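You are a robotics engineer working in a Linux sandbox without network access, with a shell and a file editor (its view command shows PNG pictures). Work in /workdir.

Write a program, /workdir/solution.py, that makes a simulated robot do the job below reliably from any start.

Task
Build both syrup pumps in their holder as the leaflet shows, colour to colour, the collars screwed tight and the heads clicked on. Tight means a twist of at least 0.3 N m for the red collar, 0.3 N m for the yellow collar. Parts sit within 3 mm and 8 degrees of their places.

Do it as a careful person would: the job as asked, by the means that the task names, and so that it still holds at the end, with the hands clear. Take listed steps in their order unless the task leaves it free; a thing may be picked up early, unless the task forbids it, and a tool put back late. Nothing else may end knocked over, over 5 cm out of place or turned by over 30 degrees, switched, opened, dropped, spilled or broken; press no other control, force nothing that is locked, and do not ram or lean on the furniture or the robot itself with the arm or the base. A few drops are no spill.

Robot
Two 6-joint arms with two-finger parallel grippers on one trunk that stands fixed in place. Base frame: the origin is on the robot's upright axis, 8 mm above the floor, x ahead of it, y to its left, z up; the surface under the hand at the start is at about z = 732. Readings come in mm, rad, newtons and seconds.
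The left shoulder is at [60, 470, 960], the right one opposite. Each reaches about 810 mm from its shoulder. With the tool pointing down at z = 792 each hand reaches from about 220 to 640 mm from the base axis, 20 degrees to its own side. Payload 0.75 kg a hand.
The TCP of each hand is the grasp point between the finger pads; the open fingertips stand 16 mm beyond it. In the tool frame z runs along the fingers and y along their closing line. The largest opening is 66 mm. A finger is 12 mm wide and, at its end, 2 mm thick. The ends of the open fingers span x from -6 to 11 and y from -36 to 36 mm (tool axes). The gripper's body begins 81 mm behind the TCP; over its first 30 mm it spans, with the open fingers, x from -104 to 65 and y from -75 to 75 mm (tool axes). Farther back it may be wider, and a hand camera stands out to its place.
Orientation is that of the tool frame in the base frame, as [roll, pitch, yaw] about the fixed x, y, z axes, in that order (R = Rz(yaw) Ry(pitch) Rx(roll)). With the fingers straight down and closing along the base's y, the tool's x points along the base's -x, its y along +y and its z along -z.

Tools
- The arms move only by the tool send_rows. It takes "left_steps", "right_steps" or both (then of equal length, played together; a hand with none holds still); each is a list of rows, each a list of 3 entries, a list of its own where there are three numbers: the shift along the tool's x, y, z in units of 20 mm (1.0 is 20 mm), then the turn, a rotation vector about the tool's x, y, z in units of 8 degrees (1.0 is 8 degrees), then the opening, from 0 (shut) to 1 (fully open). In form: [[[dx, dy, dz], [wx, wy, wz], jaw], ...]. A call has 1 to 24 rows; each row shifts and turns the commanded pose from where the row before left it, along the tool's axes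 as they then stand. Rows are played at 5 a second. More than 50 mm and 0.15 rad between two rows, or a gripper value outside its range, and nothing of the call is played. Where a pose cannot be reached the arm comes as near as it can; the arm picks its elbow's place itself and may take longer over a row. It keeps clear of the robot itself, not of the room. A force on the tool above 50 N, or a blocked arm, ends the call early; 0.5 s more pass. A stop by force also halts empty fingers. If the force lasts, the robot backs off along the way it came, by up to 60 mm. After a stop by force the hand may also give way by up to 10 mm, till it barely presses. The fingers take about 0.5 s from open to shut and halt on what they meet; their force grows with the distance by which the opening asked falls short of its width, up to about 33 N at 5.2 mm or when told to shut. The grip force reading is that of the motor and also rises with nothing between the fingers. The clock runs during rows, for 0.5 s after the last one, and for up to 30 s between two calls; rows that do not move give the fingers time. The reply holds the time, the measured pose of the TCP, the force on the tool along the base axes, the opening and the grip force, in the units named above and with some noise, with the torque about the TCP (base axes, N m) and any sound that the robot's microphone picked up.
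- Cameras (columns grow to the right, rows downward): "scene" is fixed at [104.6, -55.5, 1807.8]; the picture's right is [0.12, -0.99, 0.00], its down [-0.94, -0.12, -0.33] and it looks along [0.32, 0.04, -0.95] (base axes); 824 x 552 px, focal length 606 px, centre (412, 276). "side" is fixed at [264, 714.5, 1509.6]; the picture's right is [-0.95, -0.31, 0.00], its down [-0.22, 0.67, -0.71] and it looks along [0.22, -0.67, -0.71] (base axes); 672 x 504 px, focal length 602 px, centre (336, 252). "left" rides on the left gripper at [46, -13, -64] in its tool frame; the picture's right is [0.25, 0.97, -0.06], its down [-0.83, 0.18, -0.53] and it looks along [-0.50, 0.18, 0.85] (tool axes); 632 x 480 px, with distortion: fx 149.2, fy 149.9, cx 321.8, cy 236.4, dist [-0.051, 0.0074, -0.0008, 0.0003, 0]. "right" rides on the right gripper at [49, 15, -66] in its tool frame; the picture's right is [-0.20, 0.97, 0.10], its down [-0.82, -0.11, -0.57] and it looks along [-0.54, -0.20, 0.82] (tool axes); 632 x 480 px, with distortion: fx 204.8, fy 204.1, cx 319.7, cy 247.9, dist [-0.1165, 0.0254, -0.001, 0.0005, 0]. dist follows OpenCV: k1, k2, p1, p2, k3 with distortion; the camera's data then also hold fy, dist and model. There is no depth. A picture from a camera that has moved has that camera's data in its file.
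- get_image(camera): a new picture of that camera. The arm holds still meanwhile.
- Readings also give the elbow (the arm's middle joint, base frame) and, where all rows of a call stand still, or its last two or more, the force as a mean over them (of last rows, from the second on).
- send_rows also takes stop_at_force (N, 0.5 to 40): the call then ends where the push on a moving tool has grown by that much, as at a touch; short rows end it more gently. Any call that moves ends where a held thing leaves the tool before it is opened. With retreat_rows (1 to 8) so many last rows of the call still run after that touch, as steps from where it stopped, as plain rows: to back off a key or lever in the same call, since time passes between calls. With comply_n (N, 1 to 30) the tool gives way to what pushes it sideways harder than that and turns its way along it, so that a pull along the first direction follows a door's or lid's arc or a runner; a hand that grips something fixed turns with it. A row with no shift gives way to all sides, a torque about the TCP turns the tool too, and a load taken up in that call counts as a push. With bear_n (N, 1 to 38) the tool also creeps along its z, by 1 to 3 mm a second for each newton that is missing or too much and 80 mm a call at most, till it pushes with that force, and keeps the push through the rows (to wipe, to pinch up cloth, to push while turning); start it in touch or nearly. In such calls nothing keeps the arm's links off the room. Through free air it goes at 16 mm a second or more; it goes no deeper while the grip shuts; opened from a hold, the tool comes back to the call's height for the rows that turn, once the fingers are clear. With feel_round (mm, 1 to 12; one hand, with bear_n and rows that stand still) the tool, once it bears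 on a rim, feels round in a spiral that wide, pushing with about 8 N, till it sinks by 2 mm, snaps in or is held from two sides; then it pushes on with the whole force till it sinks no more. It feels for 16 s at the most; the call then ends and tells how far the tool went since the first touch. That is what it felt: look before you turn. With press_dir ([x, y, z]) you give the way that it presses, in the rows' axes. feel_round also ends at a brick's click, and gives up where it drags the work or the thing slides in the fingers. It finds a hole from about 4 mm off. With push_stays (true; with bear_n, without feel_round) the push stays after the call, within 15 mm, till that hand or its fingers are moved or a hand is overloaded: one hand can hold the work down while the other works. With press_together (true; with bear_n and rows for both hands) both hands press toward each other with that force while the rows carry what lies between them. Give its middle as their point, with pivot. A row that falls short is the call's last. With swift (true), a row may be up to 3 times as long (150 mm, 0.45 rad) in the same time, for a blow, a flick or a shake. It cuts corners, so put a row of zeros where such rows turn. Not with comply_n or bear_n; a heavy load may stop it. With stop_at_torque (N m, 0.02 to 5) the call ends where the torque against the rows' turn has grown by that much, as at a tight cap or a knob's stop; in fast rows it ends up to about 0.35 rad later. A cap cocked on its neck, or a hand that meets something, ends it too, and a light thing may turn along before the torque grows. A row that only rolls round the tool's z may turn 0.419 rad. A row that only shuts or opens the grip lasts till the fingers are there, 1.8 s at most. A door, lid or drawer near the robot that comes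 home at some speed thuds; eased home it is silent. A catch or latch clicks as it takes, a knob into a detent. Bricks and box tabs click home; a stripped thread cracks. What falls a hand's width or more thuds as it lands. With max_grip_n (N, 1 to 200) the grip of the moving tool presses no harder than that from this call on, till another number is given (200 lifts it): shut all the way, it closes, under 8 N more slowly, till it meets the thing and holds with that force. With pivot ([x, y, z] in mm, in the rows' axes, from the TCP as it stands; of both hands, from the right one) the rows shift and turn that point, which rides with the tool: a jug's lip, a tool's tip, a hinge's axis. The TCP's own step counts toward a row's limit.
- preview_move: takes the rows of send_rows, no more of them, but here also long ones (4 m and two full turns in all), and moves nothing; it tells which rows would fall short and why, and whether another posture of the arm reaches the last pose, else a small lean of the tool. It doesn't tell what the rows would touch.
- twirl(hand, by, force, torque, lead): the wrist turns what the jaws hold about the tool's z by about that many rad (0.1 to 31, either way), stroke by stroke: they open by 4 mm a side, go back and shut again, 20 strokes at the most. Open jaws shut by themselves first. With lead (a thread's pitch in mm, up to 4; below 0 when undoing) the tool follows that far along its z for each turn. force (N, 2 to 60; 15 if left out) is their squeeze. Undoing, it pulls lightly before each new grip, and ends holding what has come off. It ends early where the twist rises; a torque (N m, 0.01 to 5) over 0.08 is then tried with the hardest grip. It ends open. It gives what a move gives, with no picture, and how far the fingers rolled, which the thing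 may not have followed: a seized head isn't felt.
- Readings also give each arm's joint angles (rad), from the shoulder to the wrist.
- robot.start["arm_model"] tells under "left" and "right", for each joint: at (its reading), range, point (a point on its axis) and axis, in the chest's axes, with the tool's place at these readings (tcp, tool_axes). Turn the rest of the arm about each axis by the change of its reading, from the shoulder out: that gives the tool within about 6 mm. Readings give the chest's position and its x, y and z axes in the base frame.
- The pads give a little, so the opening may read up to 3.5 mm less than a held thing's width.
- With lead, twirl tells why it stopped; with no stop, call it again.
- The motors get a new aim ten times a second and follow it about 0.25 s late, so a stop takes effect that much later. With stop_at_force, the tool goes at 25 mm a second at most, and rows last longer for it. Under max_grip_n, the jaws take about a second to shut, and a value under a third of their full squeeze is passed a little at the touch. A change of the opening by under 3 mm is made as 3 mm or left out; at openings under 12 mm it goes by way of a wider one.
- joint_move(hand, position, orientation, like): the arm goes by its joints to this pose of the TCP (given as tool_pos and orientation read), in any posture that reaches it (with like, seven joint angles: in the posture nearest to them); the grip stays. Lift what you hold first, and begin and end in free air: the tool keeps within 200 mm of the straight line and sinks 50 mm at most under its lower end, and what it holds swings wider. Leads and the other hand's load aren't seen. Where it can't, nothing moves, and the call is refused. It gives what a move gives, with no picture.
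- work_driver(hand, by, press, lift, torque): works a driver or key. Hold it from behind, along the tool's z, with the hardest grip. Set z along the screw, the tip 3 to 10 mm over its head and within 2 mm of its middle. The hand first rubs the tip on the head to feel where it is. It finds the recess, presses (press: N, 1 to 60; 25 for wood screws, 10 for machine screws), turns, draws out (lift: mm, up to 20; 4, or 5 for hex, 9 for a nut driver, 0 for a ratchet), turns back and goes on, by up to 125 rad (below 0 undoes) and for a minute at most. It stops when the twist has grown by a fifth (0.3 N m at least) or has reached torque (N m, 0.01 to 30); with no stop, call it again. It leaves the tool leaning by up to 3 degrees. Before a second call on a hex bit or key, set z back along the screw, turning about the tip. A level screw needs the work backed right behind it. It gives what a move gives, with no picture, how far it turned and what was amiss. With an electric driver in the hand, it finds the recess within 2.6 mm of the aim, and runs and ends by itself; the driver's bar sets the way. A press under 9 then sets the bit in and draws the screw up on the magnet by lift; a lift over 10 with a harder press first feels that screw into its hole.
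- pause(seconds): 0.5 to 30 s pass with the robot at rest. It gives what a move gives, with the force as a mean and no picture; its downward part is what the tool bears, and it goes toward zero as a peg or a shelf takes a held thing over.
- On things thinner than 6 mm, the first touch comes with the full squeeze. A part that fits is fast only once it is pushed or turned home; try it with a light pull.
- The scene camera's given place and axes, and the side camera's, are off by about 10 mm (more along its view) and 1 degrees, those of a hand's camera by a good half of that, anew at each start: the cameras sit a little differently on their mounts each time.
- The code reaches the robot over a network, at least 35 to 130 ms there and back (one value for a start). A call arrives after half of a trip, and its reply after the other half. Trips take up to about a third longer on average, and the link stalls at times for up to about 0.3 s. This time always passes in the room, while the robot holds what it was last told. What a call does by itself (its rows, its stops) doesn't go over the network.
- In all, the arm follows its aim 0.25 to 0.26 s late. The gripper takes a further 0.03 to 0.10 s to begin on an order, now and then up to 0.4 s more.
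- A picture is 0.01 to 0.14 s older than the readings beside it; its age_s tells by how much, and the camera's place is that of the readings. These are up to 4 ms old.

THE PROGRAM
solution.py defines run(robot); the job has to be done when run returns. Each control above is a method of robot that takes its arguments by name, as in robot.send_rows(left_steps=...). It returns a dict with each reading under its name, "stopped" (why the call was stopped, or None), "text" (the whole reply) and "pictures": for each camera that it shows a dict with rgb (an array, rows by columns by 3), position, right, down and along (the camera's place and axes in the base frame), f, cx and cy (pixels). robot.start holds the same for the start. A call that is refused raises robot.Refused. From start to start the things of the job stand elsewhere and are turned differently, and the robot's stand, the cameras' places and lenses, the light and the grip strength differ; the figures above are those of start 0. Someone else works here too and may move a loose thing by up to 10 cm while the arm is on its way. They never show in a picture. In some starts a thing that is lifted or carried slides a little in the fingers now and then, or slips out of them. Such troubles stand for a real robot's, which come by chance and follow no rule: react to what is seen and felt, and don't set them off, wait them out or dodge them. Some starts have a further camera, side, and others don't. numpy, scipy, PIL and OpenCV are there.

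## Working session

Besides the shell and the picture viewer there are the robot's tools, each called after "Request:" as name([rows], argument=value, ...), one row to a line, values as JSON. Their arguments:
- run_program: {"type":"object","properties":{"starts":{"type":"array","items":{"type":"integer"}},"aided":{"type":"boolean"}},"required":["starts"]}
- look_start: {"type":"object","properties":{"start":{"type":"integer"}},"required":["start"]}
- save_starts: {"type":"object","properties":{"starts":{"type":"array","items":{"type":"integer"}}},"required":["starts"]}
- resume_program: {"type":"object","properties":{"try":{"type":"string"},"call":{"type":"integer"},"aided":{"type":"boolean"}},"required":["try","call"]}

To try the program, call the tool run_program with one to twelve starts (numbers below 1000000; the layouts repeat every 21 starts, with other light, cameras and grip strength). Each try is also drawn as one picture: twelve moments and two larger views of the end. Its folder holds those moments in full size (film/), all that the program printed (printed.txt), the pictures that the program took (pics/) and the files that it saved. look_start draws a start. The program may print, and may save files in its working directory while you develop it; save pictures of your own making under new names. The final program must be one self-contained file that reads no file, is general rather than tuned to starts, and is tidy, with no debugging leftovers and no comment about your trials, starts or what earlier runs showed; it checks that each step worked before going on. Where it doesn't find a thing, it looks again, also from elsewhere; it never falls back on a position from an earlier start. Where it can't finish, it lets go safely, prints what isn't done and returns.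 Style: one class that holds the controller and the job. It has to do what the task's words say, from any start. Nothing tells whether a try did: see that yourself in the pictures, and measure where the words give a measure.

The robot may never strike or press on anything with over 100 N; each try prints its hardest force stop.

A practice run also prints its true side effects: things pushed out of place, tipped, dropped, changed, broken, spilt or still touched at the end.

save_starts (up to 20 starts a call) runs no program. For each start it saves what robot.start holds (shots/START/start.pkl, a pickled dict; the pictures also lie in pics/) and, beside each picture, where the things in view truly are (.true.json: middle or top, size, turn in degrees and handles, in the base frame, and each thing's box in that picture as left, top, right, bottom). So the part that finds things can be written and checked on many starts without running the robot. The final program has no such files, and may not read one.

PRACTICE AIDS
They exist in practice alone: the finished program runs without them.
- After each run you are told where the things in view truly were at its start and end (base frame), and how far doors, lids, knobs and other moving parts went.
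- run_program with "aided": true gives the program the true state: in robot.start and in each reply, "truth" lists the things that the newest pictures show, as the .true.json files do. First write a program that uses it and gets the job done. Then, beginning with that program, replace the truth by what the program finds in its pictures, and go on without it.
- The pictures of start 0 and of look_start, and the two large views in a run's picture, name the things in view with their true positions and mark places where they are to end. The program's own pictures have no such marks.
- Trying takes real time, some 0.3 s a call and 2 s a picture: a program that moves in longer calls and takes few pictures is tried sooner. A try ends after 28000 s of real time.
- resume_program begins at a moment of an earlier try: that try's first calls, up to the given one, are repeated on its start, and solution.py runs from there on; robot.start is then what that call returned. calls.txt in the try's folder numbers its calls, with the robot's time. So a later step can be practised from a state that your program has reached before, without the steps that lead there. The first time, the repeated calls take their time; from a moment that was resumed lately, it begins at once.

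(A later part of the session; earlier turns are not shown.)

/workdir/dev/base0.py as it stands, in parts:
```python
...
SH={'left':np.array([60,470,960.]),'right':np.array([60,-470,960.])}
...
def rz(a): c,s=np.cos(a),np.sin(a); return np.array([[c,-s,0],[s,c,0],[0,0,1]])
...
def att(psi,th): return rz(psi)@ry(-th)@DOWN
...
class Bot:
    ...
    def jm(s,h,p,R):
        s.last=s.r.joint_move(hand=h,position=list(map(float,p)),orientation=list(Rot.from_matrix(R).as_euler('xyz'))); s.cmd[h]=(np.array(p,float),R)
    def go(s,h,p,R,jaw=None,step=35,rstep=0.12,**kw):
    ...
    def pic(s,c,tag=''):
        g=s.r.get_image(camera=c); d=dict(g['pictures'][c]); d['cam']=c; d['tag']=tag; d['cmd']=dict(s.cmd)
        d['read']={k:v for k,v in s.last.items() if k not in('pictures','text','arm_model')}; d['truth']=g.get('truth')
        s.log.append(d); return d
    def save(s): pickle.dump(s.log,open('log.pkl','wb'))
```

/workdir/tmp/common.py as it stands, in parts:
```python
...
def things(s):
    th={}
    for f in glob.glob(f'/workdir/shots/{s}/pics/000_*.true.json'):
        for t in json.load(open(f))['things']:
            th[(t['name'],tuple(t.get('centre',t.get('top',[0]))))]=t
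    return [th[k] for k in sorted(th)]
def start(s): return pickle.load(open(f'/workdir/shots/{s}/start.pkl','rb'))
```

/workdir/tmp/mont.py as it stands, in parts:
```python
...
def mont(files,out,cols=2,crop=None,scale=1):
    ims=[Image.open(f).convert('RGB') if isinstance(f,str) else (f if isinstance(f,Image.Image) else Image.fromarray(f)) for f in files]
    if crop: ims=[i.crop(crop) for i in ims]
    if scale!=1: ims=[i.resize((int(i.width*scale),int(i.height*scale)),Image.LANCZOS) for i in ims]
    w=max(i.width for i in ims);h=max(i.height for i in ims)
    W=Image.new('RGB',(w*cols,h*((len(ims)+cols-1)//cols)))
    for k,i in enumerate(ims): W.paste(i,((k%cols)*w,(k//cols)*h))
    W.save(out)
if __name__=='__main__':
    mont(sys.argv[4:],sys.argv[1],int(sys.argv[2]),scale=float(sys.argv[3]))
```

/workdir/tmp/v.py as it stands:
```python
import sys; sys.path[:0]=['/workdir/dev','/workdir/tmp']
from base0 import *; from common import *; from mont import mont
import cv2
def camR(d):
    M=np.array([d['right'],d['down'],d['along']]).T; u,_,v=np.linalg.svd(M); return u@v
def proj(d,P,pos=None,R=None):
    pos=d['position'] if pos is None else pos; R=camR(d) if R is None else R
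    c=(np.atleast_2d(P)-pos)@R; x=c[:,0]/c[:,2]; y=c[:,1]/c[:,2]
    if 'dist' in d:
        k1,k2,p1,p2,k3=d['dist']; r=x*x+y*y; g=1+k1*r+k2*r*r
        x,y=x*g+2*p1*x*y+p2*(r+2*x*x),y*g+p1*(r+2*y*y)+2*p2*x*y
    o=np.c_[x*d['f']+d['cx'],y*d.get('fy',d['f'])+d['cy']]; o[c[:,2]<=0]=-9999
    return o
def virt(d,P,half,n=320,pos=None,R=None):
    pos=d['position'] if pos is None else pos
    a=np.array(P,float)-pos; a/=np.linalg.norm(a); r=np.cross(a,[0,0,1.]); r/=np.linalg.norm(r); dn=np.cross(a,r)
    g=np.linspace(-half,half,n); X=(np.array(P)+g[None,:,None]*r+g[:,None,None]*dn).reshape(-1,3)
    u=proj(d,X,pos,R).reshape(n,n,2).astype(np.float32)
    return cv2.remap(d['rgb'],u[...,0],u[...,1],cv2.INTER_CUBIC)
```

```bash
cd /workdir && cp solution.py tmp/survey0.py && cat > solution.py <<'E'
import sys; sys.path.insert(0,'/workdir/dev')
from base0 import *
def run(robot):
    b=Bot(robot); c=robot.start['pictures']['side']; v=c['along']/np.linalg.norm(c['along']); z=-c['right']; z=z-v*(z@v); z/=np.linalg.norm(z)
    try:
        b.jm('right',[230,-640,1050],att(-0.78,0))
        p=c['position']+480*v+100*z
        for k,x in enumerate([v,np.cross(v,z),-v]):
            R=np.c_[x,np.cross(z,x),z]
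            if k==0: b.jm('left',p,R)
            b.go('left',p,R); b.go('left',p,R); b.pic('side')
        b.go('left',p,R,jaw=0.2);b.go('left',p,R); b.pic('side')
    finally: b.save()
E
```

```text
(no output)
```

Request:
run_program(starts=[0], aided=true)

```text
start 0: the program ran to its end; ended at 18 s after 14 calls; force stops 0; side effects: none; picture: runs/006_start0/film.png
truly, at the start (base frame, mm): strawberry bottle middle [446.0, 54.0, 782.0], turned 113.0 degrees; pump barrel middle [659.0, 68.0, 784.0], turned 47.0 degrees; valve ball middle [486.0, 160.0, 759.0], turned -78.0 degrees; pump spring middle [620.0, 426.0, 748.0], turned 113.0 degrees; pump plunger middle [516.0, 41.0, 764.0], turned 22.0 degrees; mango bottle middle [405.0, -358.0, 782.0], turned -138.0 degrees; pump barrel middle [462.0, -70.0, 784.0], turned -32.0 degrees; valve ball middle [596.0, -268.0, 759.0], turned -88.0 degrees; pump spring middle [619.0, -149.0, 748.0], turned 10.0 degrees; pump plunger middle [395.0, -467.0, 760.0], turned 13.0 degrees; red collar middle [639.0, -48.0, 747.0], turned -132.0 degrees; red pump head middle [347.0, -28.0, 744.0], turned 29.0 degrees; yellow collar middle [405.0, -144.0, 747.0], turned -14.0 degrees; yellow pump head middle [594.0, 312.0, 744.0], turned 87.0 degrees; drying rack middle [600.0, -357.0, 750.0], turned -88.0 degrees; drying rack middle [467.0, 247.0, 750.0], turned -78.0 degrees
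truly, at the end (base frame, mm): strawberry bottle middle [446.0, 54.0, 782.0], turned 113.0 degrees; pump barrel middle [659.0, 68.0, 784.0], turned 47.0 degrees; valve ball middle [486.0, 160.0, 759.0], turned -78.0 degrees; pump spring middle [620.0, 426.0, 748.0], turned 113.0 degrees; pump plunger middle [516.0, 41.0, 764.0], turned 22.0 degrees; mango bottle middle [405.0, -358.0, 782.0], turned -138.0 degrees; pump barrel middle [462.0, -70.0, 784.0], turned -32.0 degrees; valve ball middle [596.0, -268.0, 759.0], turned -88.0 degrees; pump spring middle [619.0, -149.0, 748.0], turned 10.0 degrees; pump plunger middle [395.0, -467.0, 760.0], turned 13.0 degrees; red collar middle [639.0, -48.0, 747.0], turned -132.0 degrees; red pump head middle [347.0, -28.0, 744.0], turned 29.0 degrees; yellow collar middle [405.0, -144.0, 747.0], turned -14.0 degrees; yellow pump head middle [594.0, 312.0, 744.0], turned 87.0 degrees; drying rack middle [467.0, 247.0, 750.0], turned -78.0 degrees
```

```bash
cd /workdir && python3 -c "
import sys; sys.path[:0]=['tmp']
from v import *
L=pickle.load(open('runs/006_start0/log.pkl','rb')); ims=[]
for k,d in enumerate(L):
    p=np.array(d['read']['left_tool_pos']); R=Rot.from_euler('xyz',d['read']['left_orientation']).as_matrix()
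    ax=R[:,0] if k==1 else R[:,1]
    zz=np.arange(-280,40,.4); aa=np.arange(-130,90,.4)
    X=(p+zz[None,:,None]*R[:,2]+aa[:,None,None]*ax); u=proj(d,X.reshape(-1,3)).reshape(len(aa),len(zz),2).astype(np.float32)
    im=cv2.remap(d['rgb'],u[...,0],u[...,1],cv2.INTER_CUBIC); im=(255*(im/255.)**0.6).astype(np.uint8)
    for z in range(-280,40,20):
        for a in range(-120,90,20): cv2.circle(im,(int((z+280)/.4),int((a+130)/.4)),2 if z%100==0 or a==0 else 1,(255,0,0),-1)
    ims.append(im)
mont(ims,'tmp/a.png',2)
"
```

```text
(no output)
```

View /workdir/tmp/a.png

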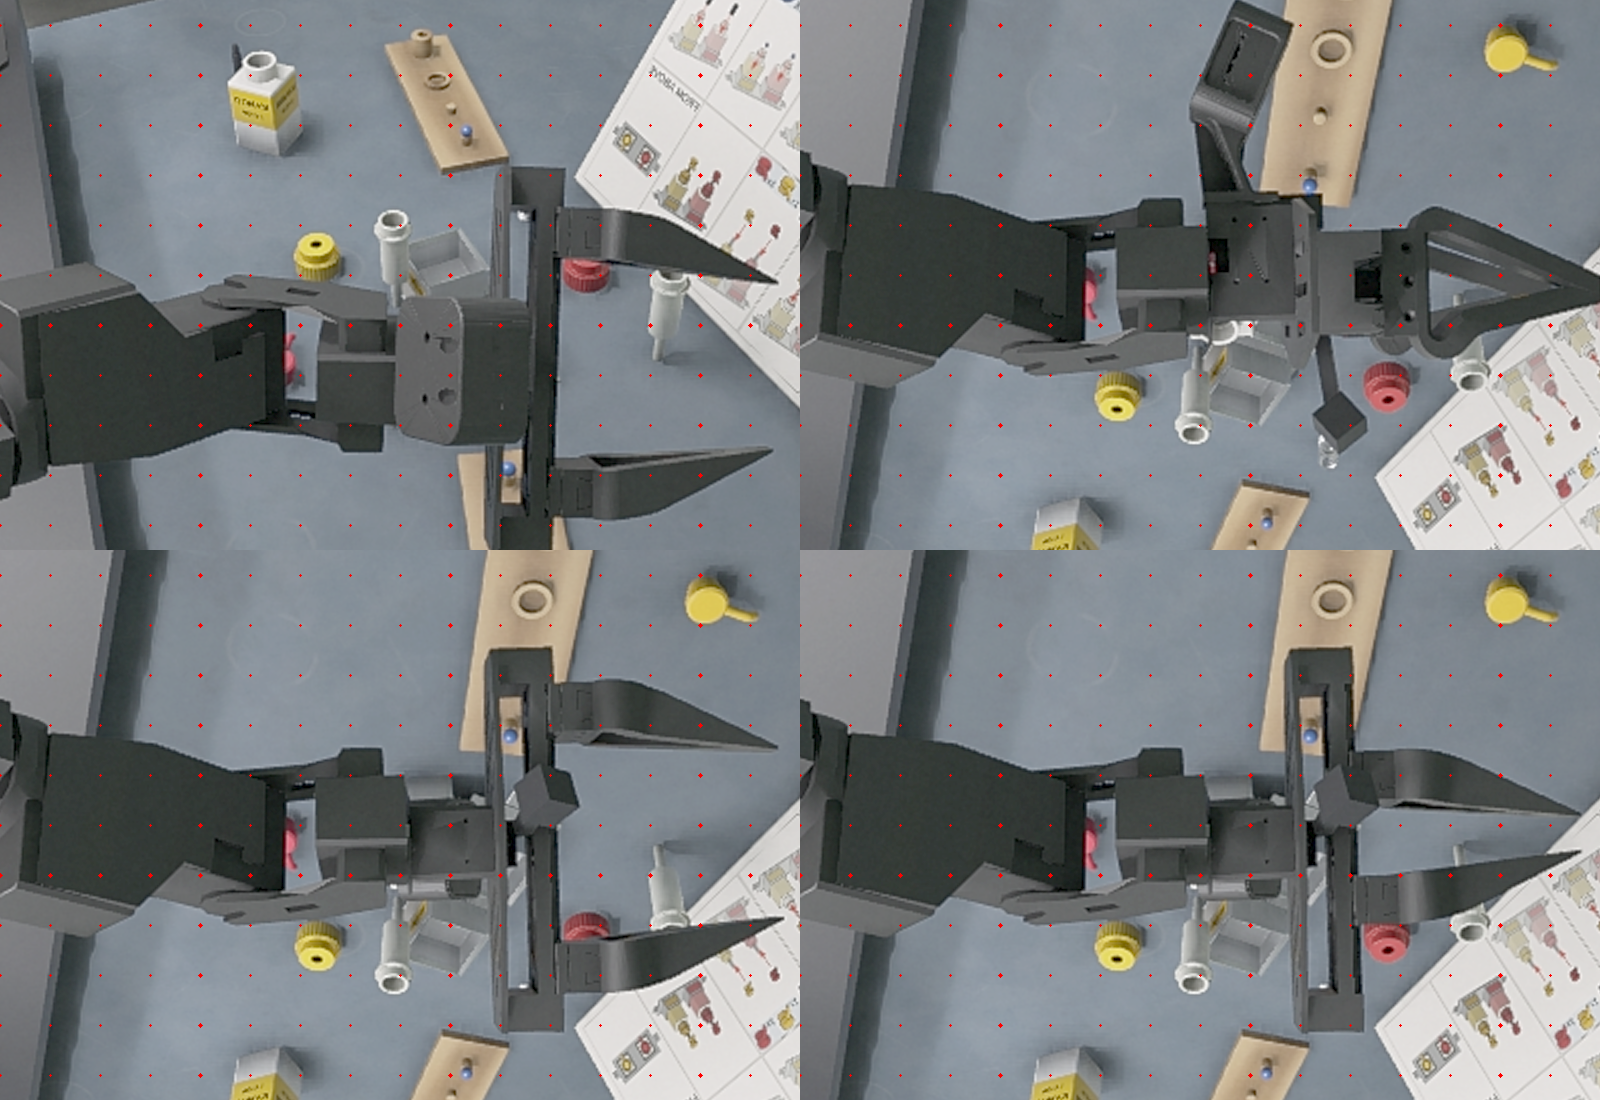

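```bash
cd /workdir && python3 -c "
import sys; sys.path[:0]=['tmp']
from v import *
ims=[]
def ortho(d,c,yaw,z,hx=130,hy=55,k=3):
    a=np.arange(-hx,hx,1/k); b=np.arange(-hy,hy,1/k); R=rz(yaw)
    X=np.r_[c,z]+a[None,:,None]*R[:,0]-b[:,None,None]*R[:,1]
    u=proj(d,X.reshape(-1,3)).reshape(len(b),len(a),2).astype(np.float32)
    im=cv2.remap(d['rgb'],u[...,0],u[...,1],cv2.INTER_CUBIC)
    return im
d=start(11)['pictures']['scene']; T=things(11)
r=[t for t in T if 'rack' in t['name']]; print(r)
ims.append(ortho(d,r[0]['centre'][:2],np.radians(r[0]['yaw']),746))
def back(d,u,z):
    v=camR(d)@[(u[0]-d['cx'])/d['f'],(u[1]-d['cy'])/d['f'],1]; return d['position']+v*(z-d['position'][2])/v[2]
a=back(d,(1219-824,918-552),741); b=back(d,(1325-824,839-552),741); print(a,b,np.linalg.norm(a-b))
ims.append(ortho(d,((a+b)/2)[:2],np.arctan2(*(a-b)[1::-1]),740))
L=[x for x in pickle.load(open('runs/005_start18/log.pkl','rb')) if x['tag']=='rand']
P=np.array([530,25,745.]); c=[]
for d in L:
    u=proj(d,P)[0]
    if 170<u[0]<460 and 70<u[1]<170: c.append((np.linalg.norm(P-d['position']),d))
for _,d in sorted(c,key=lambda x:x[0])[:2]: ims.append(virt(d,P,130,780)[130:650])
mont(ims,'tmp/a.png',2)
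"
```

```text
[{'name': 'drying rack', 'centre': [537.0, -98.0, 753.0], 'size': [225.0, 69.0, 33.0], 'yaw': -80.0, 'tilt': 0, 'foot_top_z': [736.0, 770.0], 'box': [-24, 138, 143, 188]}, {'name': 'drying rack', 'centre': [546.0, 538.0, 753.0], 'size': [225.0, 69.0, 33.0], 'yaw': -108.0, 'tilt': 0, 'foot_top_z': [736.0, 770.0], 'box': [342, 166, 428, 228]}]
[512.90219364  98.09121525 741.        ] [529.25948348 308.15231142 741.        ] 210.69699820854552
```

View /workdir/tmp/a.png

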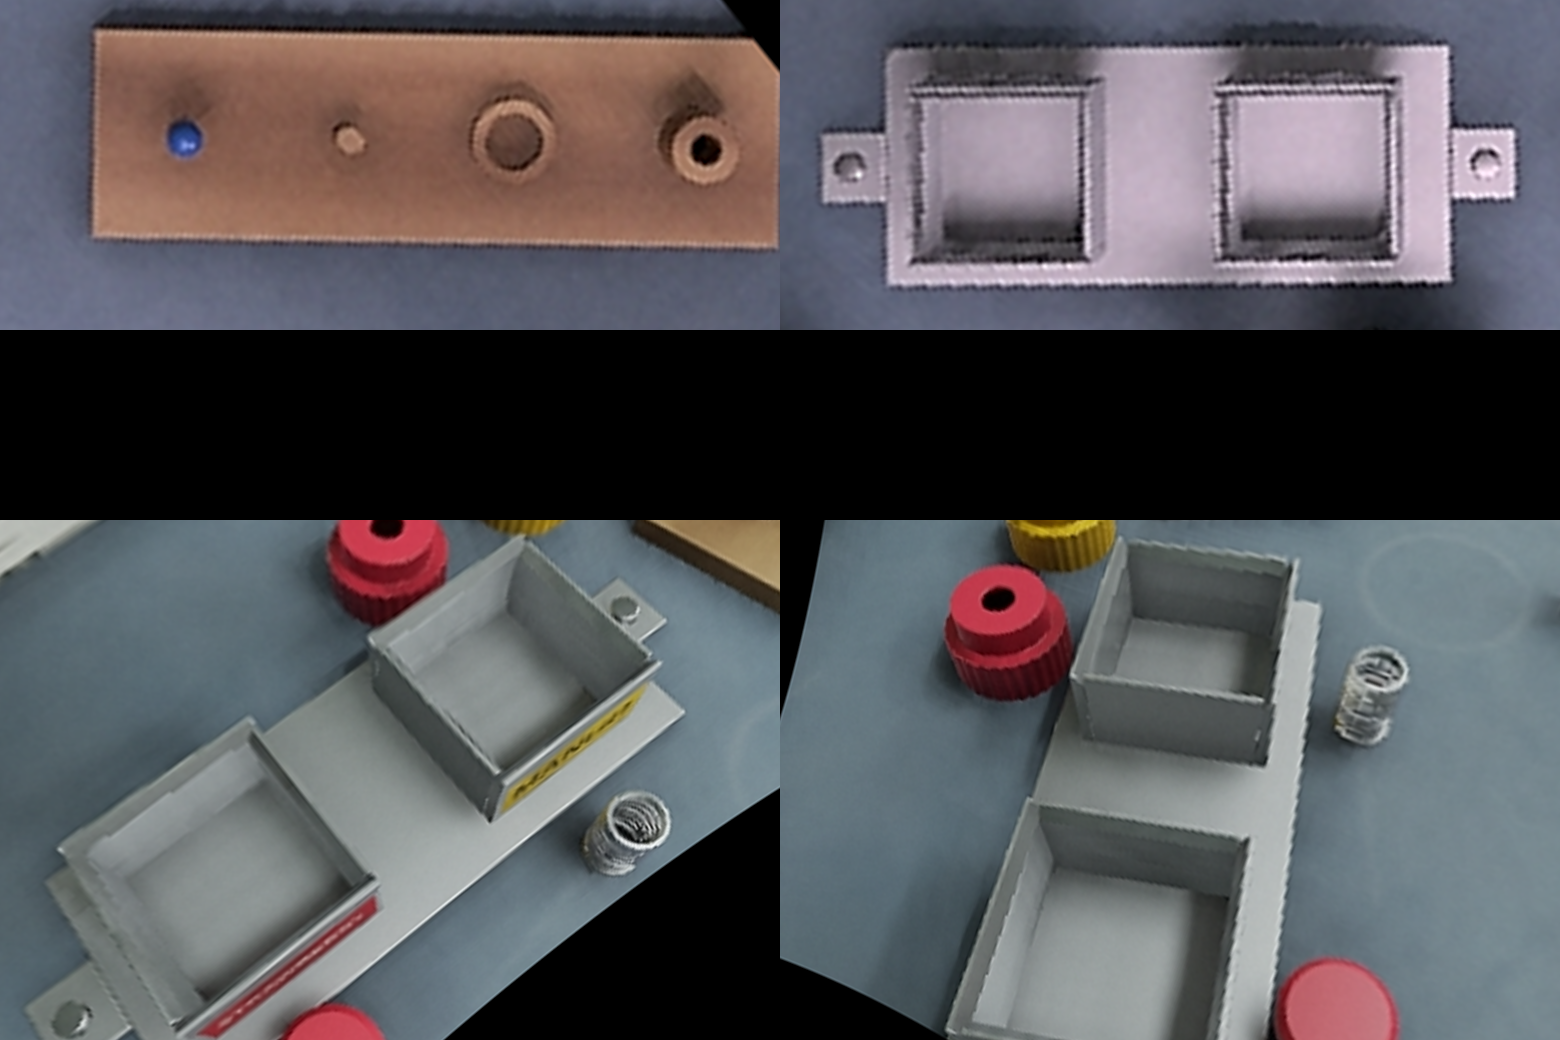

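```bash
cd /workdir && cat > dev/rend0.py <<'E'
import numpy as np, cv2
from types import SimpleNamespace as NS
from scipy.spatial import ConvexHull
from scipy.spatial.transform import Rotation as Rot
from base0 import rx,ry,rz
F32=np.float32
def frame(p=(0,0,0),R=None):
    T=np.eye(4); T[:3,3]=p
    if R is not None: T[:3,:3]=R
    return T
def inv(T): return frame(-T[:3,:3].T@T[:3,3],T[:3,:3].T)
def move(T,P): return np.asarray(P)@T[:3,:3].T+T[:3,3]
def twist(v): return frame(v[:3],cv2.Rodrigues(np.asarray(v[3:6],float))[0])
def untwist(T): return np.r_[T[:3,3],Rot.from_matrix(T[:3,:3]).as_rotvec()]
def corners(lo,hi): return np.array([[x,y,z] for x in (lo[0],hi[0]) for y in (lo[1],hi[1]) for z in (lo[2],hi[2])],float)
def hull(P,paint):
    P=np.array(P,float); E=ConvexHull(P).equations
    return NS(form='hull',planes=np.unique(E.round(5)+0.0,axis=0),at=np.eye(4),box=P,paint=paint)
def block(lo,hi,paint): return hull(corners(lo,hi),paint)
def tube(r,z0,z1,paint,bore=0,at=None): return NS(form='tube',r=r,bore=bore,z0=z0,z1=z1,at=np.eye(4) if at is None else at,box=corners((-r,-r,z0),(r,r,z1)),paint=paint)
def ball(r,paint): return NS(form='ball',r=r,at=frame((0,0,r)),box=corners((-r,)*3,(r,)*3),paint=paint)
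def rod(a,b,r,paint):
    a,b=np.array(a,float),np.array(b,float); L=np.linalg.norm(b-a)
    return tube(r,0,L,paint,at=frame(a,Rot.align_vectors([(b-a)/L],[[0,0,1]])[0].as_matrix()))
D=dict(b_w=25,b_sh=76,b_sh2=80,b_nr=16.5,b_bore=13.3,b_l0=32,b_l1=68,b_top=94,
 r_t=4.5,r_z1=28,r_r=12.3,r_f0=86,r_f1=88.5,r_f=15.2,r_r2=12.3,r_bore=10,r_top=98,
 c_r=20.2,c_z=18,c_r2=15.5,c_bore=5.5,c_top=28,
 h_r0=10.5,h_z=14,h_r=13.8,h_top=21.5,h_sz=17,h_sy=31,h_ez=13,h_ey=40,h_sr=3,
 p_r=8.5,p_z1=10,p_r1=4.7,p_z2=42,p_r2=3.7,p_top=52,
 s_r=8.3,s_bore=6.5,s_top=30,v_r=6,
 k_x=115,k_y=35,k_z=10,
 o_x=95,o_y=40,o_z=4,o_tx=118,o_ty=12,o_tz=3,o_c=50,o_in=26,o_out=28.5,o_top=32,o_lip=30,o_lz=26,o_l0=10,o_l1=24,o_lw=24,
 f_z=16,f_x0=-3,f_x1=8,f_t=1.5,f_in=0,f_bx0=-27,f_bx1=33,f_bin=6,f_bout=29)
def shape(kind,col=None,D=D):
    d=NS(**D)
    if kind=='bottle':
        w=d.b_w
        return [block((-w,-w,0),(w,w,d.b_l0),'white'),block((-w,-w,d.b_l0),(w,w,d.b_l1),col),block((-w,-w,d.b_l1),(w,w,d.b_sh),'white'),
                hull(np.r_[corners((-w,-w,d.b_sh),(w,w,d.b_sh)),corners((-14,-14,d.b_sh2),(14,14,d.b_sh2))],'white'),tube(d.b_nr,d.b_sh,d.b_top,'white',d.b_bore),tube(d.b_bore,d.b_sh,d.b_sh2+.2,'hole')]
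    if kind=='barrel': return [tube(d.r_t,0,d.r_z1,'milk'),tube(d.r_r,d.r_z1,d.r_f0,'milk',d.r_bore),tube(d.r_f,d.r_f0,d.r_f1,'milk',d.r_bore),tube(d.r_r2,d.r_f1,d.r_top,'milk',d.r_bore),tube(d.r_bore+.5,d.r_z1+.5,d.r_z1+15,'hole')]
    if kind=='collar': return [tube(d.c_r,0,d.c_z,col),tube(d.c_r2,d.c_z,d.c_top,col),tube(d.c_bore,d.c_z,d.c_top+.1,'hole')]
    if kind=='head': return [tube(d.h_r0,0,d.h_z,col),tube(d.h_r,d.h_z,d.h_top,col),rod((0,-10,d.h_sz),(0,-d.h_sy,d.h_sz),d.h_sr,col),rod((0,1-d.h_sy,d.h_sz),(0,-d.h_ey,d.h_ez),d.h_sr,col)]
    if kind=='plunger': return [tube(d.p_r,0,d.p_z1,'black'),tube(d.p_r1,d.p_z1,d.p_z2,'black'),tube(d.p_r2,d.p_z2,d.p_top,'black')]
    if kind=='spring': return [tube(d.s_r,0,d.s_top,'steel',d.s_bore)]
    if kind=='ball': return [ball(d.v_r,'blue')]
    if kind=='rack':
        return [block((-d.k_x,-d.k_y,0),(d.k_x,d.k_y,d.k_z),'wood'),tube(4,10,20,'wood',at=frame((85,0,0))),tube(5,10,18,'wood',at=frame((30,0,0))),tube(13,10,18,'wood',10,at=frame((-25,0,0))),tube(11,10,34,'wood',5,at=frame((-85,0,0)))]
    if kind=='holder':
        P=[block((-d.o_y,-d.o_x,0),(d.o_y,d.o_x,d.o_z),'grey'),block((-d.o_ty,-d.o_tx,0),(d.o_ty,d.o_tx,d.o_tz),'grey')]
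        for c,col in ((d.o_c,'red'),(-d.o_c,'yellow')):
            for k in range(4):
                T=frame((0,c,0),rz(k*np.pi/2)); t=d.o_out-d.o_in
                a=block((d.o_in,-d.o_out,d.o_z),(d.o_out,d.o_out,d.o_lz),'grey'); a.at=T
                b=hull(np.r_[corners((d.o_in,-d.o_out,d.o_lz),(d.o_out,d.o_out,d.o_lz)),corners((d.o_lip-1.5,-d.o_lip,d.o_top),(d.o_lip,d.o_lip,d.o_top))],'grey'); b.at=T
                P+=[a,b]
            P.append(block((-d.o_out-.3,c-d.o_lw,d.o_l0),(-d.o_out,c+d.o_lw,d.o_l1),col))
        return P
    if kind=='finger':
        s=col
        return [hull(np.r_[corners((d.f_x0,s*d.f_in,d.f_z),(d.f_x1,s*d.f_t,d.f_z)),corners((d.f_bx0,s*d.f_bin,-50),(d.f_bx1,s*d.f_bout,-50))],'finger')]
PAINT=dict(white=(200,200,195),milk=(185,188,178),red=(190,35,60),yellow=(205,170,20),black=(42,42,46),hole=(20,20,20),steel=(175,178,180),blue=(45,90,185),wood=(165,125,80),grey=(150,154,154),finger=(38,38,40))
class Cam:
    def __init__(s,d,S=2):
        s.h,s.w=d['rgb'].shape[:2]; s.S=S
        s.K=np.array([[d['f'],0,d['cx']-.5],[0,d.get('fy',d['f']),d['cy']-.5],[0,0,1]]); s.dist=np.array(d.get('dist',np.zeros(5)),float)
        u,v=np.meshgrid((np.arange(s.w*S)+.5)/S-.5,(np.arange(s.h*S)+.5)/S-.5)
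        s.rays=s.ray(np.stack([u,v],-1).reshape(-1,2)).reshape(s.h*S,s.w*S,3).astype(F32)
    def ray(s,u):
        x=cv2.undistortPointsIter(np.asarray(u,float).reshape(-1,1,2),s.K,s.dist,None,None,(3,25,1e-3))[:,0]
        return np.c_[x,np.ones(len(x))]
    def proj(s,c):
        z=np.maximum(c[...,2],1e-3); x=np.clip(c[...,0]/z,-20,20); y=np.clip(c[...,1]/z,-20,20); k1,k2,p1,p2,k3=s.dist
        r=np.minimum(x*x+y*y,12); g=1+r*(k1+r*(k2+r*k3))
        return np.stack([(x*g+2*p1*x*y+p2*(r+2*x*x))*s.K[0,0]+s.K[0,2],(y*g+p1*(r+2*y*y)+2*p2*x*y)*s.K[1,1]+s.K[1,2]],-1)
def cast(p,o,d,up):
    """returns depth and shade"""
    o=o.astype(F32); up=up.astype(F32)
    lit=lambda n: 0.68+0.32*np.maximum(n,-0.5)
    if p.form=='hull':
        tin=np.zeros(d.shape[:2],F32); tout=np.full(d.shape[:2],np.inf,F32); sh=np.ones(d.shape[:2],F32)
        for pl in p.planes.astype(F32):
            den=d@pl[:3]; num=-(o@pl[:3]+pl[3]); t=num/den
            if num<0:
                t[den>=0]=np.inf; m=t>tin; np.maximum(tin,t,out=tin); sh[m]=lit(pl[:3]@up)
            else:
                t[den<=0]=np.inf; np.minimum(tout,t,out=tout)
        tin[~(tin<tout)]=np.inf
        return tin,sh
    if p.form=='ball':
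        a=(d*d).sum(-1); b=d@o; t=(-b-np.sqrt(b*b-a*(o@o-p.r**2)))/a
        return np.where(t>0,t,np.inf),lit(np.nan_to_num((o@up+t*(d@up))/p.r))
    dx,dy,dz=d[...,0],d[...,1],d[...,2]; a=dx*dx+dy*dy+F32(1e-12); mid=-(dx*o[0]+dy*o[1])/a; off=(dx*o[1]-dy*o[0])**2/a
    t=mid-np.sqrt((F32(p.r**2)-off)/a); z=o[2]+t*dz
    T=np.where((z>=p.z0)&(z<=p.z1)&(t>0),t,np.inf); sh=lit(np.nan_to_num(((o[0]+t*dx)*up[0]+(o[1]+t*dy)*up[1])/F32(p.r)))
    if not p.z0<=o[2]<=p.z1:
        top=o[2]>p.z1; t=(F32(p.z1 if top else p.z0)-o[2])/dz; rr=off+a*(t-mid)**2
        m=(rr<=p.r**2)&(rr>=p.bore**2)&(t>0); T[m]=t[m]; sh[m]=lit(up[2] if top else -up[2])
    if p.bore:
        t=mid+np.sqrt((F32(p.bore**2)-off)/a); z=o[2]+t*dz; m=(z>=p.z0)&(z<=p.z1)&(t>0)&(t<T); T[m]=t[m]; sh[m]=0.5
    return T,sh
def render(cam,items,up,ground):
    """items: list of (prims, T_cam_thing, scale)"""
    S=cam.S; H,W=cam.rays.shape[:2]
    depth=np.full((H,W),np.inf,F32); who=np.full((H,W),-1,np.int16); rgb=np.empty((H,W,3),F32); rgb[:]=ground
    with np.errstate(all='ignore'):
        for i,(prims,T,s) in enumerate(items):
            for k,p in enumerate(prims):
                c=move(T,s*move(p.at,p.box))
                if c[:,2].max()<5: continue
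                if c[:,2].min()<150*s or len(prims)>4:
                    w=np.linspace(0,1,7)[:,None,None,None]; c=(c[None,:,None]*w+c[None,None]*(1-w)).reshape(-1,3)
                u=cam.proj(c); lo=np.maximum((u.min(0)-2)*S,0).astype(int); hi=np.minimum((u.max(0)+3)*S,(W,H)).astype(int)
                if (hi<=lo).any(): continue
                win=np.s_[lo[1]:hi[1],lo[0]:hi[0]]; R=T[:3,:3]@p.at[:3,:3]
                o=-(move(T,s*p.at[:3,3])@R)/s
                t,sh=cast(p,o,cv2.transform(cam.rays[win],R.T/s),up@R)
                m=t<depth[win]; depth[win][m]=t[m]; who[win][m]=i*32+k; rgb[win][m]=sh[m][:,None]*np.array(PAINT[p.paint],F32)
    return NS(depth=depth,who=who,rgb=rgb)
OPP=np.array([[.333,.333,.333],[.6,-.6,0],[.3,.3,-.6]])
def prep(rgb):
    """gain-normalised opponent image, table colour"""
    f=rgb.astype(F32); sm=f[::4,::4].reshape(-1,3); L=sm.mean(1)
    m=(sm[:,2]>sm[:,0]*1.12+1)&(sm[:,2]>sm[:,1]*0.98)&(L>15)
    g=np.median(sm[m],0) if m.sum()>200 else np.array([80,100,120.])
    gain=95/g.mean()
    return cv2.GaussianBlur(cv2.transform(f*F32(gain),OPP),(0,0),0.6),g*gain
def edges(cam,view,n=260):
    S=cam.S; view.opp=cv2.GaussianBlur(cv2.transform(cv2.resize(view.rgb,(cam.w,cam.h),interpolation=cv2.INTER_AREA),OPP),(0,0),0.9)
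    view.gx=cv2.Sobel(view.opp,-1,1,0,scale=1/8); view.gy=cv2.Sobel(view.opp,-1,0,1,scale=1/8)
    key=cv2.transform(view.rgb,np.array([[1.,.3,-.6]])); Y=[];X=[];U=[]
    lum=view.rgb[...,1]
    for dy,dx in ((0,1),(1,0)):
        H,W=key.shape; a=np.s_[:H-dy,:W-dx]; b=np.s_[dy:,dx:]
        y,x=np.nonzero(cv2.absdiff(key[a],key[b])+cv2.absdiff(lum[a],lum[b])>14); far=view.depth[y,x]>view.depth[y+dy,x+dx]
        Y.append(y+dy*far); X.append(x+dx*far); U.append(np.c_[(x+dx/2+.5)/S-.5,(y+dy/2+.5)/S-.5])
    y=np.concatenate(Y);x=np.concatenate(X);u=np.concatenate(U); own=view.who[y,x]//32; out={}
    inside=(u[:,0]>6)&(u[:,0]<cam.w-7)&(u[:,1]>6)&(u[:,1]<cam.h-7)
    for i in np.unique(own):
        k=np.nonzero((own==i)&inside)[0]
        if i<0 or len(k)<12: continue
        length=len(k)/S/1.27; k=np.random.default_rng(0).permutation(k)[:n]; uu=u[k]; z=view.depth[y[k],x[k]]
        gx=samp(view.gx,uu[None])[0]; gy=samp(view.gy,uu[None])[0]
        a,b,c=(gx*gx).sum(1),(gx*gy).sum(1),(gy*gy).sum(1); ang=.5*np.arctan2(2*b,a-c); nn=np.c_[np.cos(ang),np.sin(ang)]
        ok=np.sqrt(a+c)>3
        for off in ((4,0),(-4,0),(0,4),(0,-4),(3,3),(3,-3),(-3,3),(-3,-3)):
            yy,xx=y[k]+off[1]*S,x[k]+off[0]*S; ok&=~((view.who[yy,xx]//32!=i)&(view.depth[yy,xx]<z-3))
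        if ok.sum()<10: continue
        out[i]=NS(u=uu[ok],n=nn[ok],P=cam.ray(uu[ok])*z[ok,None],prim=view.who[y[k],x[k]][ok]%32,length=length*ok.mean(),g=(gx*nn[:,:1]+gy*nn[:,1:])[ok])
    return out
def samp(img,u): return cv2.remap(img,u.astype(F32),None,cv2.INTER_LINEAR,borderMode=cv2.BORDER_REPLICATE)
def gradfield(opp):
    g=np.concatenate([cv2.Sobel(opp,-1,1,0,scale=1/8),cv2.Sobel(opp,-1,0,1,scale=1/8)],2)
    g/=np.sqrt((g*g).sum(2,keepdims=True)+16)
    return g
def search(G,e,rad):
    """score map over 2D shifts"""
    Gp=np.pad(G,((rad,rad),(rad,rad),(0,0))) if False else None
    H,W=G.shape[:2]; sc=np.zeros((2*rad+1,2*rad+1),F32); k=np.arange(min(len(e.u),110))
    t=np.c_[e.g*e.n[:,:1],e.g*e.n[:,1:]]; mag=np.linalg.norm(t,axis=1); w=np.minimum(mag,12); t=(t/mag[:,None]*w[:,None]/w[k].sum()).astype(F32)
    for i in k:
        x,y=np.round(e.u[i]).astype(int); x0,y0,x1,y1=max(x-rad,0),max(y-rad,0),min(x+rad+1,W),min(y+rad+1,H)
        sc[y0-y+rad:y1-y+rad,x0-x+rad:x1-x+rad]+=G[y0:y1,x0:x1]@t[i]
    return sc
def match(view,opp,e,at,reach=3):
    """offset along each normal from `at`, and its quality"""
    st=.5; half=5; R=int(reach/st); tan=np.c_[-e.n[:,1],e.n[:,0]]
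    def prof(img,u,m):
        j=(np.arange(-m,m+2)-.5)*st; pos=u[:,None]+j[None,:,None]*e.n[:,None]
        return np.diff(sum(samp(img,pos+k*tan[:,None]) for k in (-1,0,1))/3,axis=1)/st
    a=prof(view.opp,e.u,half); b=prof(opp,at,half+R); w=np.hanning(2*half+3)[1:-1].astype(F32); w/=w.sum()
    B=np.lib.stride_tricks.sliding_window_view(b,2*half+1,axis=1)
    ab=np.einsum('njc,nkcj->nk',a*w[:,None],B); bb=np.einsum('nkcj,j->nk',B*B,w); aa=np.einsum('njc,j->n',a*a,w)
    ncc=ab/np.sqrt(aa[:,None]*(bb+4+.05*aa[:,None]))
    k=np.argmax(ncc-.1*(np.arange(-R,R+1)/R)**2,1); i=np.arange(len(k))
    k=np.clip(k,1,2*R-1); k=k+np.argmax(np.c_[ncc[i,k-1],ncc[i,k],ncc[i,k+1]],1)-1
    inner=(k>0)&(k<2*R); k=np.clip(k,1,2*R-1); l,m,r=ncc[i,k-1],ncc[i,k],ncc[i,k+1]
    off=(k-R+np.clip(.5*(l-r)/np.minimum(l-2*m+r,-1e-6),-1,1))*st
    return off,np.clip((m-.4)/.4,0,1)*inner*np.minimum(np.sqrt(aa)/8,1)
def rows(cam,P,n):
    """d(normal offset)/d(camera-frame point)"""
    u=cam.proj(P); return np.stack([((cam.proj(P+.01*np.eye(3)[k])-u)*n).sum(1)/.01 for k in range(3)],1)
def overlay(rgb,E,k=1):
    im=cv2.resize((255*(rgb/255.)**.7).astype(np.uint8),None,fx=k,fy=k,interpolation=cv2.INTER_CUBIC)
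    for e in E.values():
        for u in e.u:
            x,y=np.round((u+.5)*k-.5).astype(int); im[y,x]=(0,255,0)
    return im
E
cat > tmp/fit1.py <<'E'
from v import *
from rend0 import *
import rend0
SC={0: 1.048, 1: 1.07, 2: 1.009, 3: 1.048, 4: 0.961, 5: 1.04, 6: 0.93, 7: 0.943, 8: 0.974, 9: 0.952, 10: 1.0, 11: 0.978, 12: 0.939, 13: 1.035, 14: 0.935, 15: 1.07, 16: 0.957, 17: 0.97, 18: 1.057, 19: 1.022, 20: 1.078}
def world(s,extra=()):
    T={(t['name'],round(t['centre'][0]/15),round(t['centre'][1]/15)):t for t in list(things(s))+list(extra)}.values(); sc=SC[s%21]
    z=np.mean([t['centre'][2]-h*sc for t in T for k,h in (('collar',14),('head',11),('rack',17)) if k in t['name']]+[t['foot_top_z'][0] for t in T if 'collar' in t['name']])
    W=[]
    for t in T:
        n=t['name'].split(); kind=n[-1]; col={'red':'red','strawberry':'red','mango':'yellow','yellow':'yellow'}.get(n[0]); yaw=np.radians(t['yaw']); c=np.array(t['centre'])
        zz=z+19.3*sc if kind=='ball' else z if t['foot_top_z'][0]-z<2 else t['foot_top_z'][0]
        if kind=='head': c=c+rz(yaw)@[0,13.5*sc,0]
        if kind=='rack':
            b=min((np.array(x['centre'])-c for x in T if 'ball' in x['name']),key=np.linalg.norm)
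            if b@rz(yaw)[:,0]<0: yaw+=np.pi
        W.append(NS(kind=kind,col=col,T=frame([c[0],c[1],zz],rz(yaw)),prims=shape(kind,col),s=sc))
    return W,z,sc
def toolT(d,h=None):
    h=h or d['cam']; return frame(d['read'][h+'_tool_pos'],Rot.from_euler('xyz',d['read'][h+'_orientation']).as_matrix())
def camT(d): return frame(d['position'],camR(d))
if __name__=='__main__':
    s=18; L=pickle.load(open(f'runs/005_start{s}/log.pkl','rb')); W,z,sc=world(s); ims=[]
    W.append(NS(kind='holder',col=None,T=frame([530,30,z],rz(0)),prims=shape('holder'),s=sc))
    for d in (L[0],L[12]):
        t0=time.time(); cam=Cam(d); t1=time.time(); C=camT(d); opp,g=prep(d['rgb'])
        it=[(w.prims,inv(C)@w.T,w.s) for w in W]
        if d['cam'] in SH: it+=[(shape('finger',k),inv(C)@toolT(d)@frame((0,k*d['read'][d['cam']+'_grip_width']/2,0)),1) for k in (1,-1)]
        v=render(cam,it,C[2,:3],g); t2=time.time(); E=edges(cam,v); print(t1-t0,t2-t1,time.time()-t2,g)
        ims+=[overlay(d['rgb'],E),cv2.resize(v.rgb,(cam.w,cam.h),interpolation=cv2.INTER_AREA).astype(np.uint8)]
    mont(ims,'tmp/a.png')
E
python3 tmp/fit1.py
```

```text
0.18087530136108398 0.03699064254760742 0.027135610580444336 [ 79.64647  99.79798 105.55556]
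0.2010791301727295 0.046196699142456055 0.017437458038330078 [ 82.36574   97.672646 104.96165 ]
```

View /workdir/tmp/a.png

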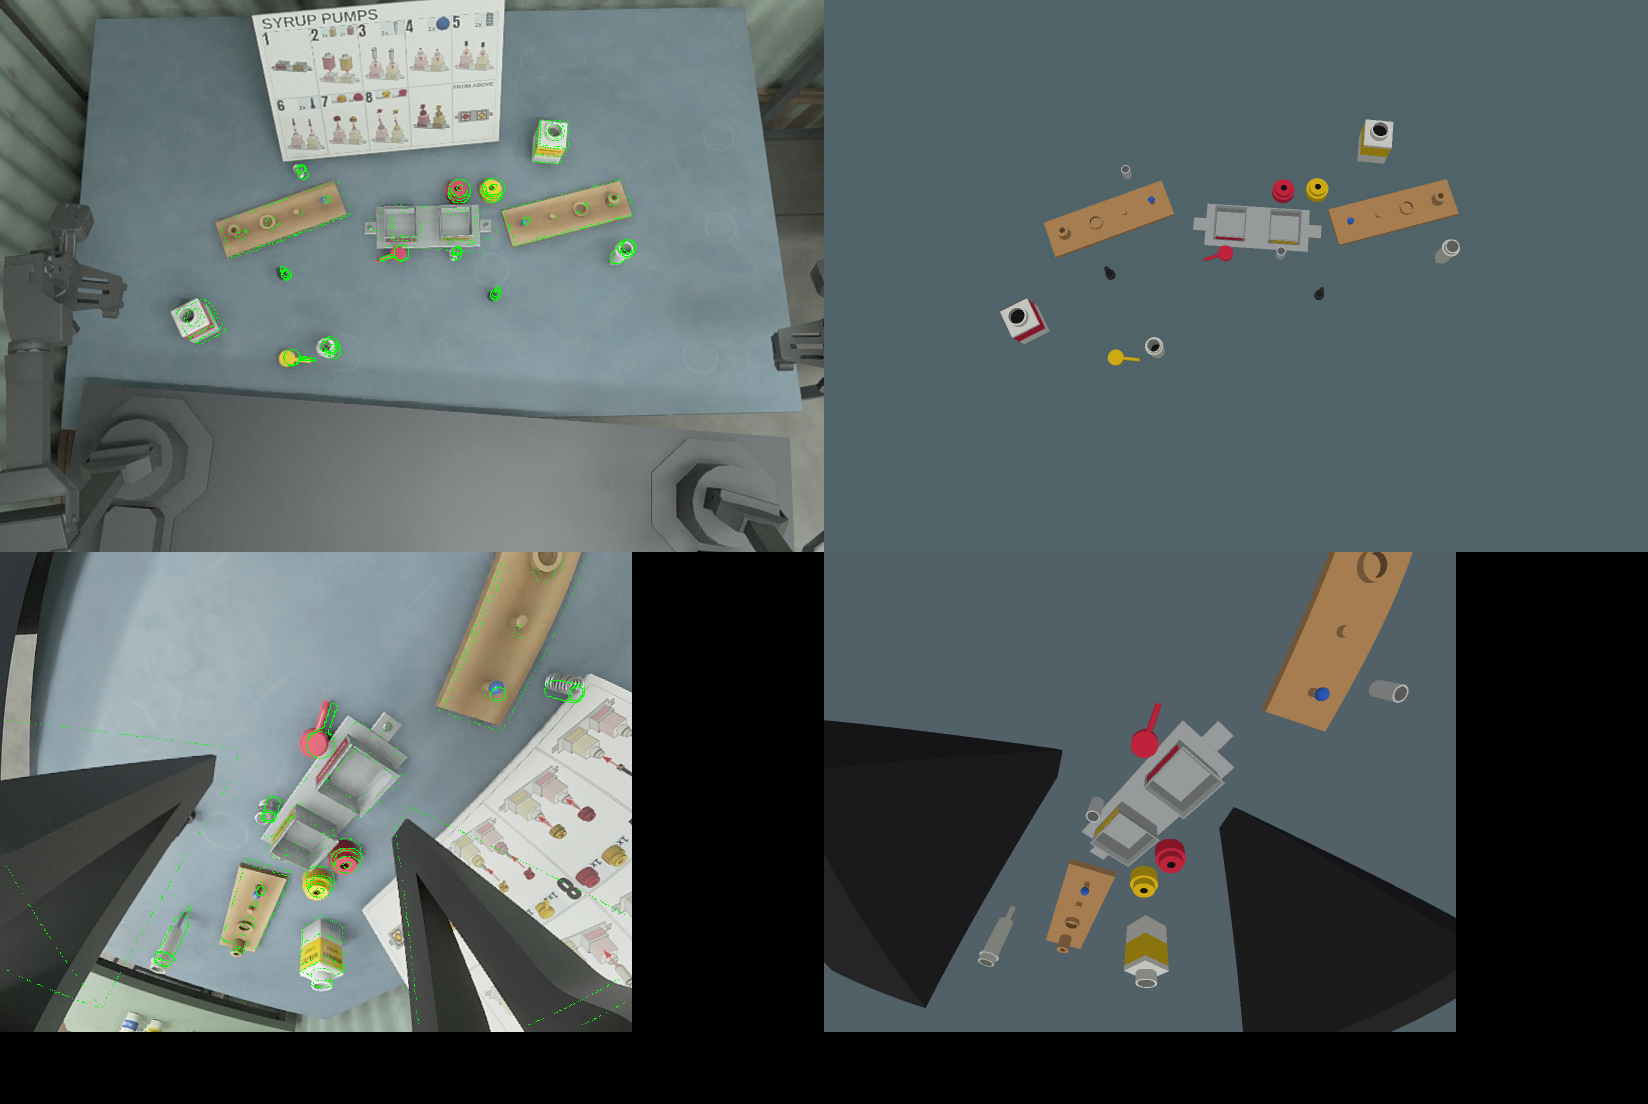

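```bash
cd /workdir && cat >> dev/rend0.py <<'E'
def peaks(sc,n=4,low=.25):
    rad=sc.shape[0]//2; y,x=np.nonzero((sc>=cv2.dilate(sc,np.ones((5,5))))&(sc>low)); k=np.argsort(-sc[y,x])[:n]
    return [(np.array([x[i]-rad,y[i]-rad],float),float(sc[y[i],x[i]])) for i in k]
def agree(cands,S,worth):
    """cands: per thing list of (shift,score); S joint covariance"""
    best=(0,{})
    seeds=sorted(((worth[i]*(s-.25),i,j) for i,c in enumerate(cands) for j,(u,s) in enumerate(c)),reverse=True)[:8]
    for _,i0,j0 in seeds:
        mu=np.zeros(len(S)); C=S.copy(); got={}; tot=0; opts=[(i0,j0)]
        while opts:
            g=[]
            for i,j in opts:
                b=slice(2*i,2*i+2); r=cands[i][j][0]-mu[b]; m=r@np.linalg.solve(C[b,b],r)
                g.append(worth[i]*(cands[i][j][1]-.25)-m/2 if m<20 else -1)
            k=int(np.argmax(g))
            if g[k]<=0: break
            i,j=opts[k]; b=slice(2*i,2*i+2); K=C[:,b]@np.linalg.inv(C[b,b]); mu=mu+K@(cands[i][j][0]-mu[b]); C=C-K@C[b]; got[i]=cands[i][j]; tot+=g[k]
            opts=[(i,j) for i,c in enumerate(cands) if i not in got for j in range(len(c))]
        if tot>best[0]: best=(tot,got)
    return best
E
cat > tmp/fit2.py <<'E'
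from fit1 import *
def fmask(L,h):
    A=np.array([cv2.GaussianBlur(d['rgb'],(0,0),1.5) for d in L if d['cam']==h and d['tag']=='rand']).astype(F32)
    A/=np.array([np.percentile(a.max(2),80) for a in A],F32)[:,None,None,None]
    chroma=np.percentile(A.max(3)-A.min(3),75,axis=0); m=(chroma<0.09).astype(np.uint8); m[:120]=0
    return cv2.dilate(cv2.morphologyEx(m,cv2.MORPH_OPEN,np.ones((3,3))),np.ones((13,13)))>0
def cut(E,m):
    O={}
    for i,e in E.items():
        k=~m[e.u[:,1].astype(int),e.u[:,0].astype(int)]
        if k.sum()>20 and e.length*k.mean()>30: O[i]=NS(u=e.u[k],n=e.n[k],P=e.P[k],prim=e.prim[k],g=e.g[k],length=e.length*k.mean())
    return O
def view(d,W,cams,masks):
    cam=cams[d['cam']]; C=d['C']
    v=render(cam,[(w.prims,inv(C)@w.T,w.s) for w in W],C[2,:3],d['g']); return cam,v,cut(edges(cam,v),masks[d['cam']])
def Jcam(cam,e):
    a=rows(cam,e.P,e.n); return -np.c_[a,np.cross(e.P,a)]
def refine(d,W,cams,masks,opp,use,its=3):
    for it in range(its):
        cam,v,E=view(d,W,cams,masks); J=[];r=[];w=[]
        for i,e in E.items():
            if i not in use: continue
            off,q=match(v,opp,e,e.u,4 if it==0 else 2.5); J.append(Jcam(cam,e)); r.append(off); w.append(q*min(e.length/4,60)/len(q))
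        if not J: return
        J=np.vstack(J);r=np.concatenate(r);w=np.concatenate(w); x=np.zeros(6)
        for k in (2,1.5,1,.7,.7):
            ww=w/(1+((r-J@x)/k)**2); H=J.T@(J*ww[:,None])+np.diag([.002]*3+[50]*3); x=np.linalg.solve(H,J.T@(ww*r))
        d['C']=d['C']@twist(x); d['cov']=np.linalg.inv(H); d['rms']=np.sqrt((ww*(r-J@x)**2).sum()/ww.sum())
def init(d,W,cams,masks):
    opp,d['g']=prep(d['rgb']); G=gradfield(opp); d['C']=camT(d); P0=np.diag([8.**2]*3+[.05**2]*3)
    for it in range(2):
        cam,v,E=view(d,W,cams,masks); ids=[i for i in E if W[i].kind!='holder' or W[i].ok]
        if not ids: d['n']=0; return
        Hs=np.vstack([Jcam(cam,NS(P=np.tile(E[i].P.mean(0),(2,1)),n=np.eye(2))) for i in ids]); S=Hs@P0@Hs.T+np.eye(len(Hs))*(9 if it==0 else 3)
        tot,got=agree([peaks(search(G,E[i],45 if it==0 else 15)) for i in ids],S,[min(40,E[i].length/4) for i in ids])
        if not got: d['n']=0; return
        k=np.array([[2*i,2*i+1] for i in got]).ravel(); x=P0@Hs[k].T@np.linalg.solve(S[np.ix_(k,k)],np.concatenate([got[i][0] for i in got])); d['C']=d['C']@twist(x)
    d['n']=len(got); d['use']={ids[i]:round(got[i][1],2) for i in got}; d['vis']=ids; refine(d,W,cams,masks,opp,d['use'])
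def load(s):
    L=pickle.load(open(f'runs/005_start{s}/log.pkl','rb')); W,z,sc=world(s,[t for d in L for t in d['truth']])
    cams={}; masks={}
    for d in L:
        if d['cam'] not in cams: cams[d['cam']]=Cam(d); masks[d['cam']]=fmask(L,d['cam']) if d['cam'] in SH else np.zeros(d['rgb'].shape[:2],bool)
    return L,W,z,sc,cams,masks
if __name__=='__main__':
  for s,xy in ((18,(530,30)),(10,(500,30)),(1,(510,0))):
    L,W,z,sc,cams,masks=load(s); d=L[0]; init(d,W,cams,masks); opp,_=prep(d['rgb']); G=gradfield(opp); best=None
    for a in np.radians(np.arange(-16,17,2)):
        h=NS(kind='holder',col=None,T=frame([*xy,z],rz(a)),prims=shape('holder'),s=sc,ok=True); cam,v,E=view(d,[h],cams,masks); p=peaks(search(G,E[0],50),1,0)[0]
        if best is None or p[1]>best[0][1]: best=(p,h)
    p,h=best; u=cam.proj(move(inv(d['C']),h.T[:3,3]))+p[0]; r=d['C'][:3,:3]@cam.ray(u)[0]; h.T[:3,3]=d['C'][:3,3]+r*(z-d['C'][2,3])/r[2]; W.append(h); print(s,'holder',p,untwist(h.T).round(2),'scene err',untwist(inv(camT(d))@d['C']).round(3))
    for d in L[1:]:
        if d['tag']!='jaw': init(d,W,cams,masks)
    print([(d['n'],len(d.get('vis',[])),round(float(d.get('rms',0)),1)) for d in L if 'n' in d])
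    pickle.dump((L,W,z,sc,masks),open(f'tmp/fit{s}.pkl','wb'))
E
time python3 tmp/fit2.py
```

```text
Traceback (most recent call last):
  File "/workdir/tmp/fit2.py", line 47, in <module>
    L,W,z,sc,cams,masks=load(s); d=L[0]; init(d,W,cams,masks); opp,_=prep(d['rgb']); G=gradfield(opp); best=None
                                         ~~~~^^^^^^^^^^^^^^^^
  File "/workdir/tmp/fit2.py", line 32, in init
    cam,v,E=view(d,W,cams,masks); ids=[i for i in E if W[i].kind!='holder' or W[i].ok]
            ~~~~^^^^^^^^^^^^^^^^
  File "/workdir/tmp/fit2.py", line 15, in view
    v=render(cam,[(w.prims,inv(C)@w.T,w.s) for w in W],C[2,:3],d['g']); return cam,v,cut(edges(cam,v),masks[d['cam']])
  File "/workdir/dev/rend0.py", line 107, in render
    for k,p in enumerate(prims):
               ~~~~~~~~~^^^^^^^
TypeError: 'NoneType' object is not iterable

real	0m3.459s
user	0m3.393s
sys	0m0.293s
```

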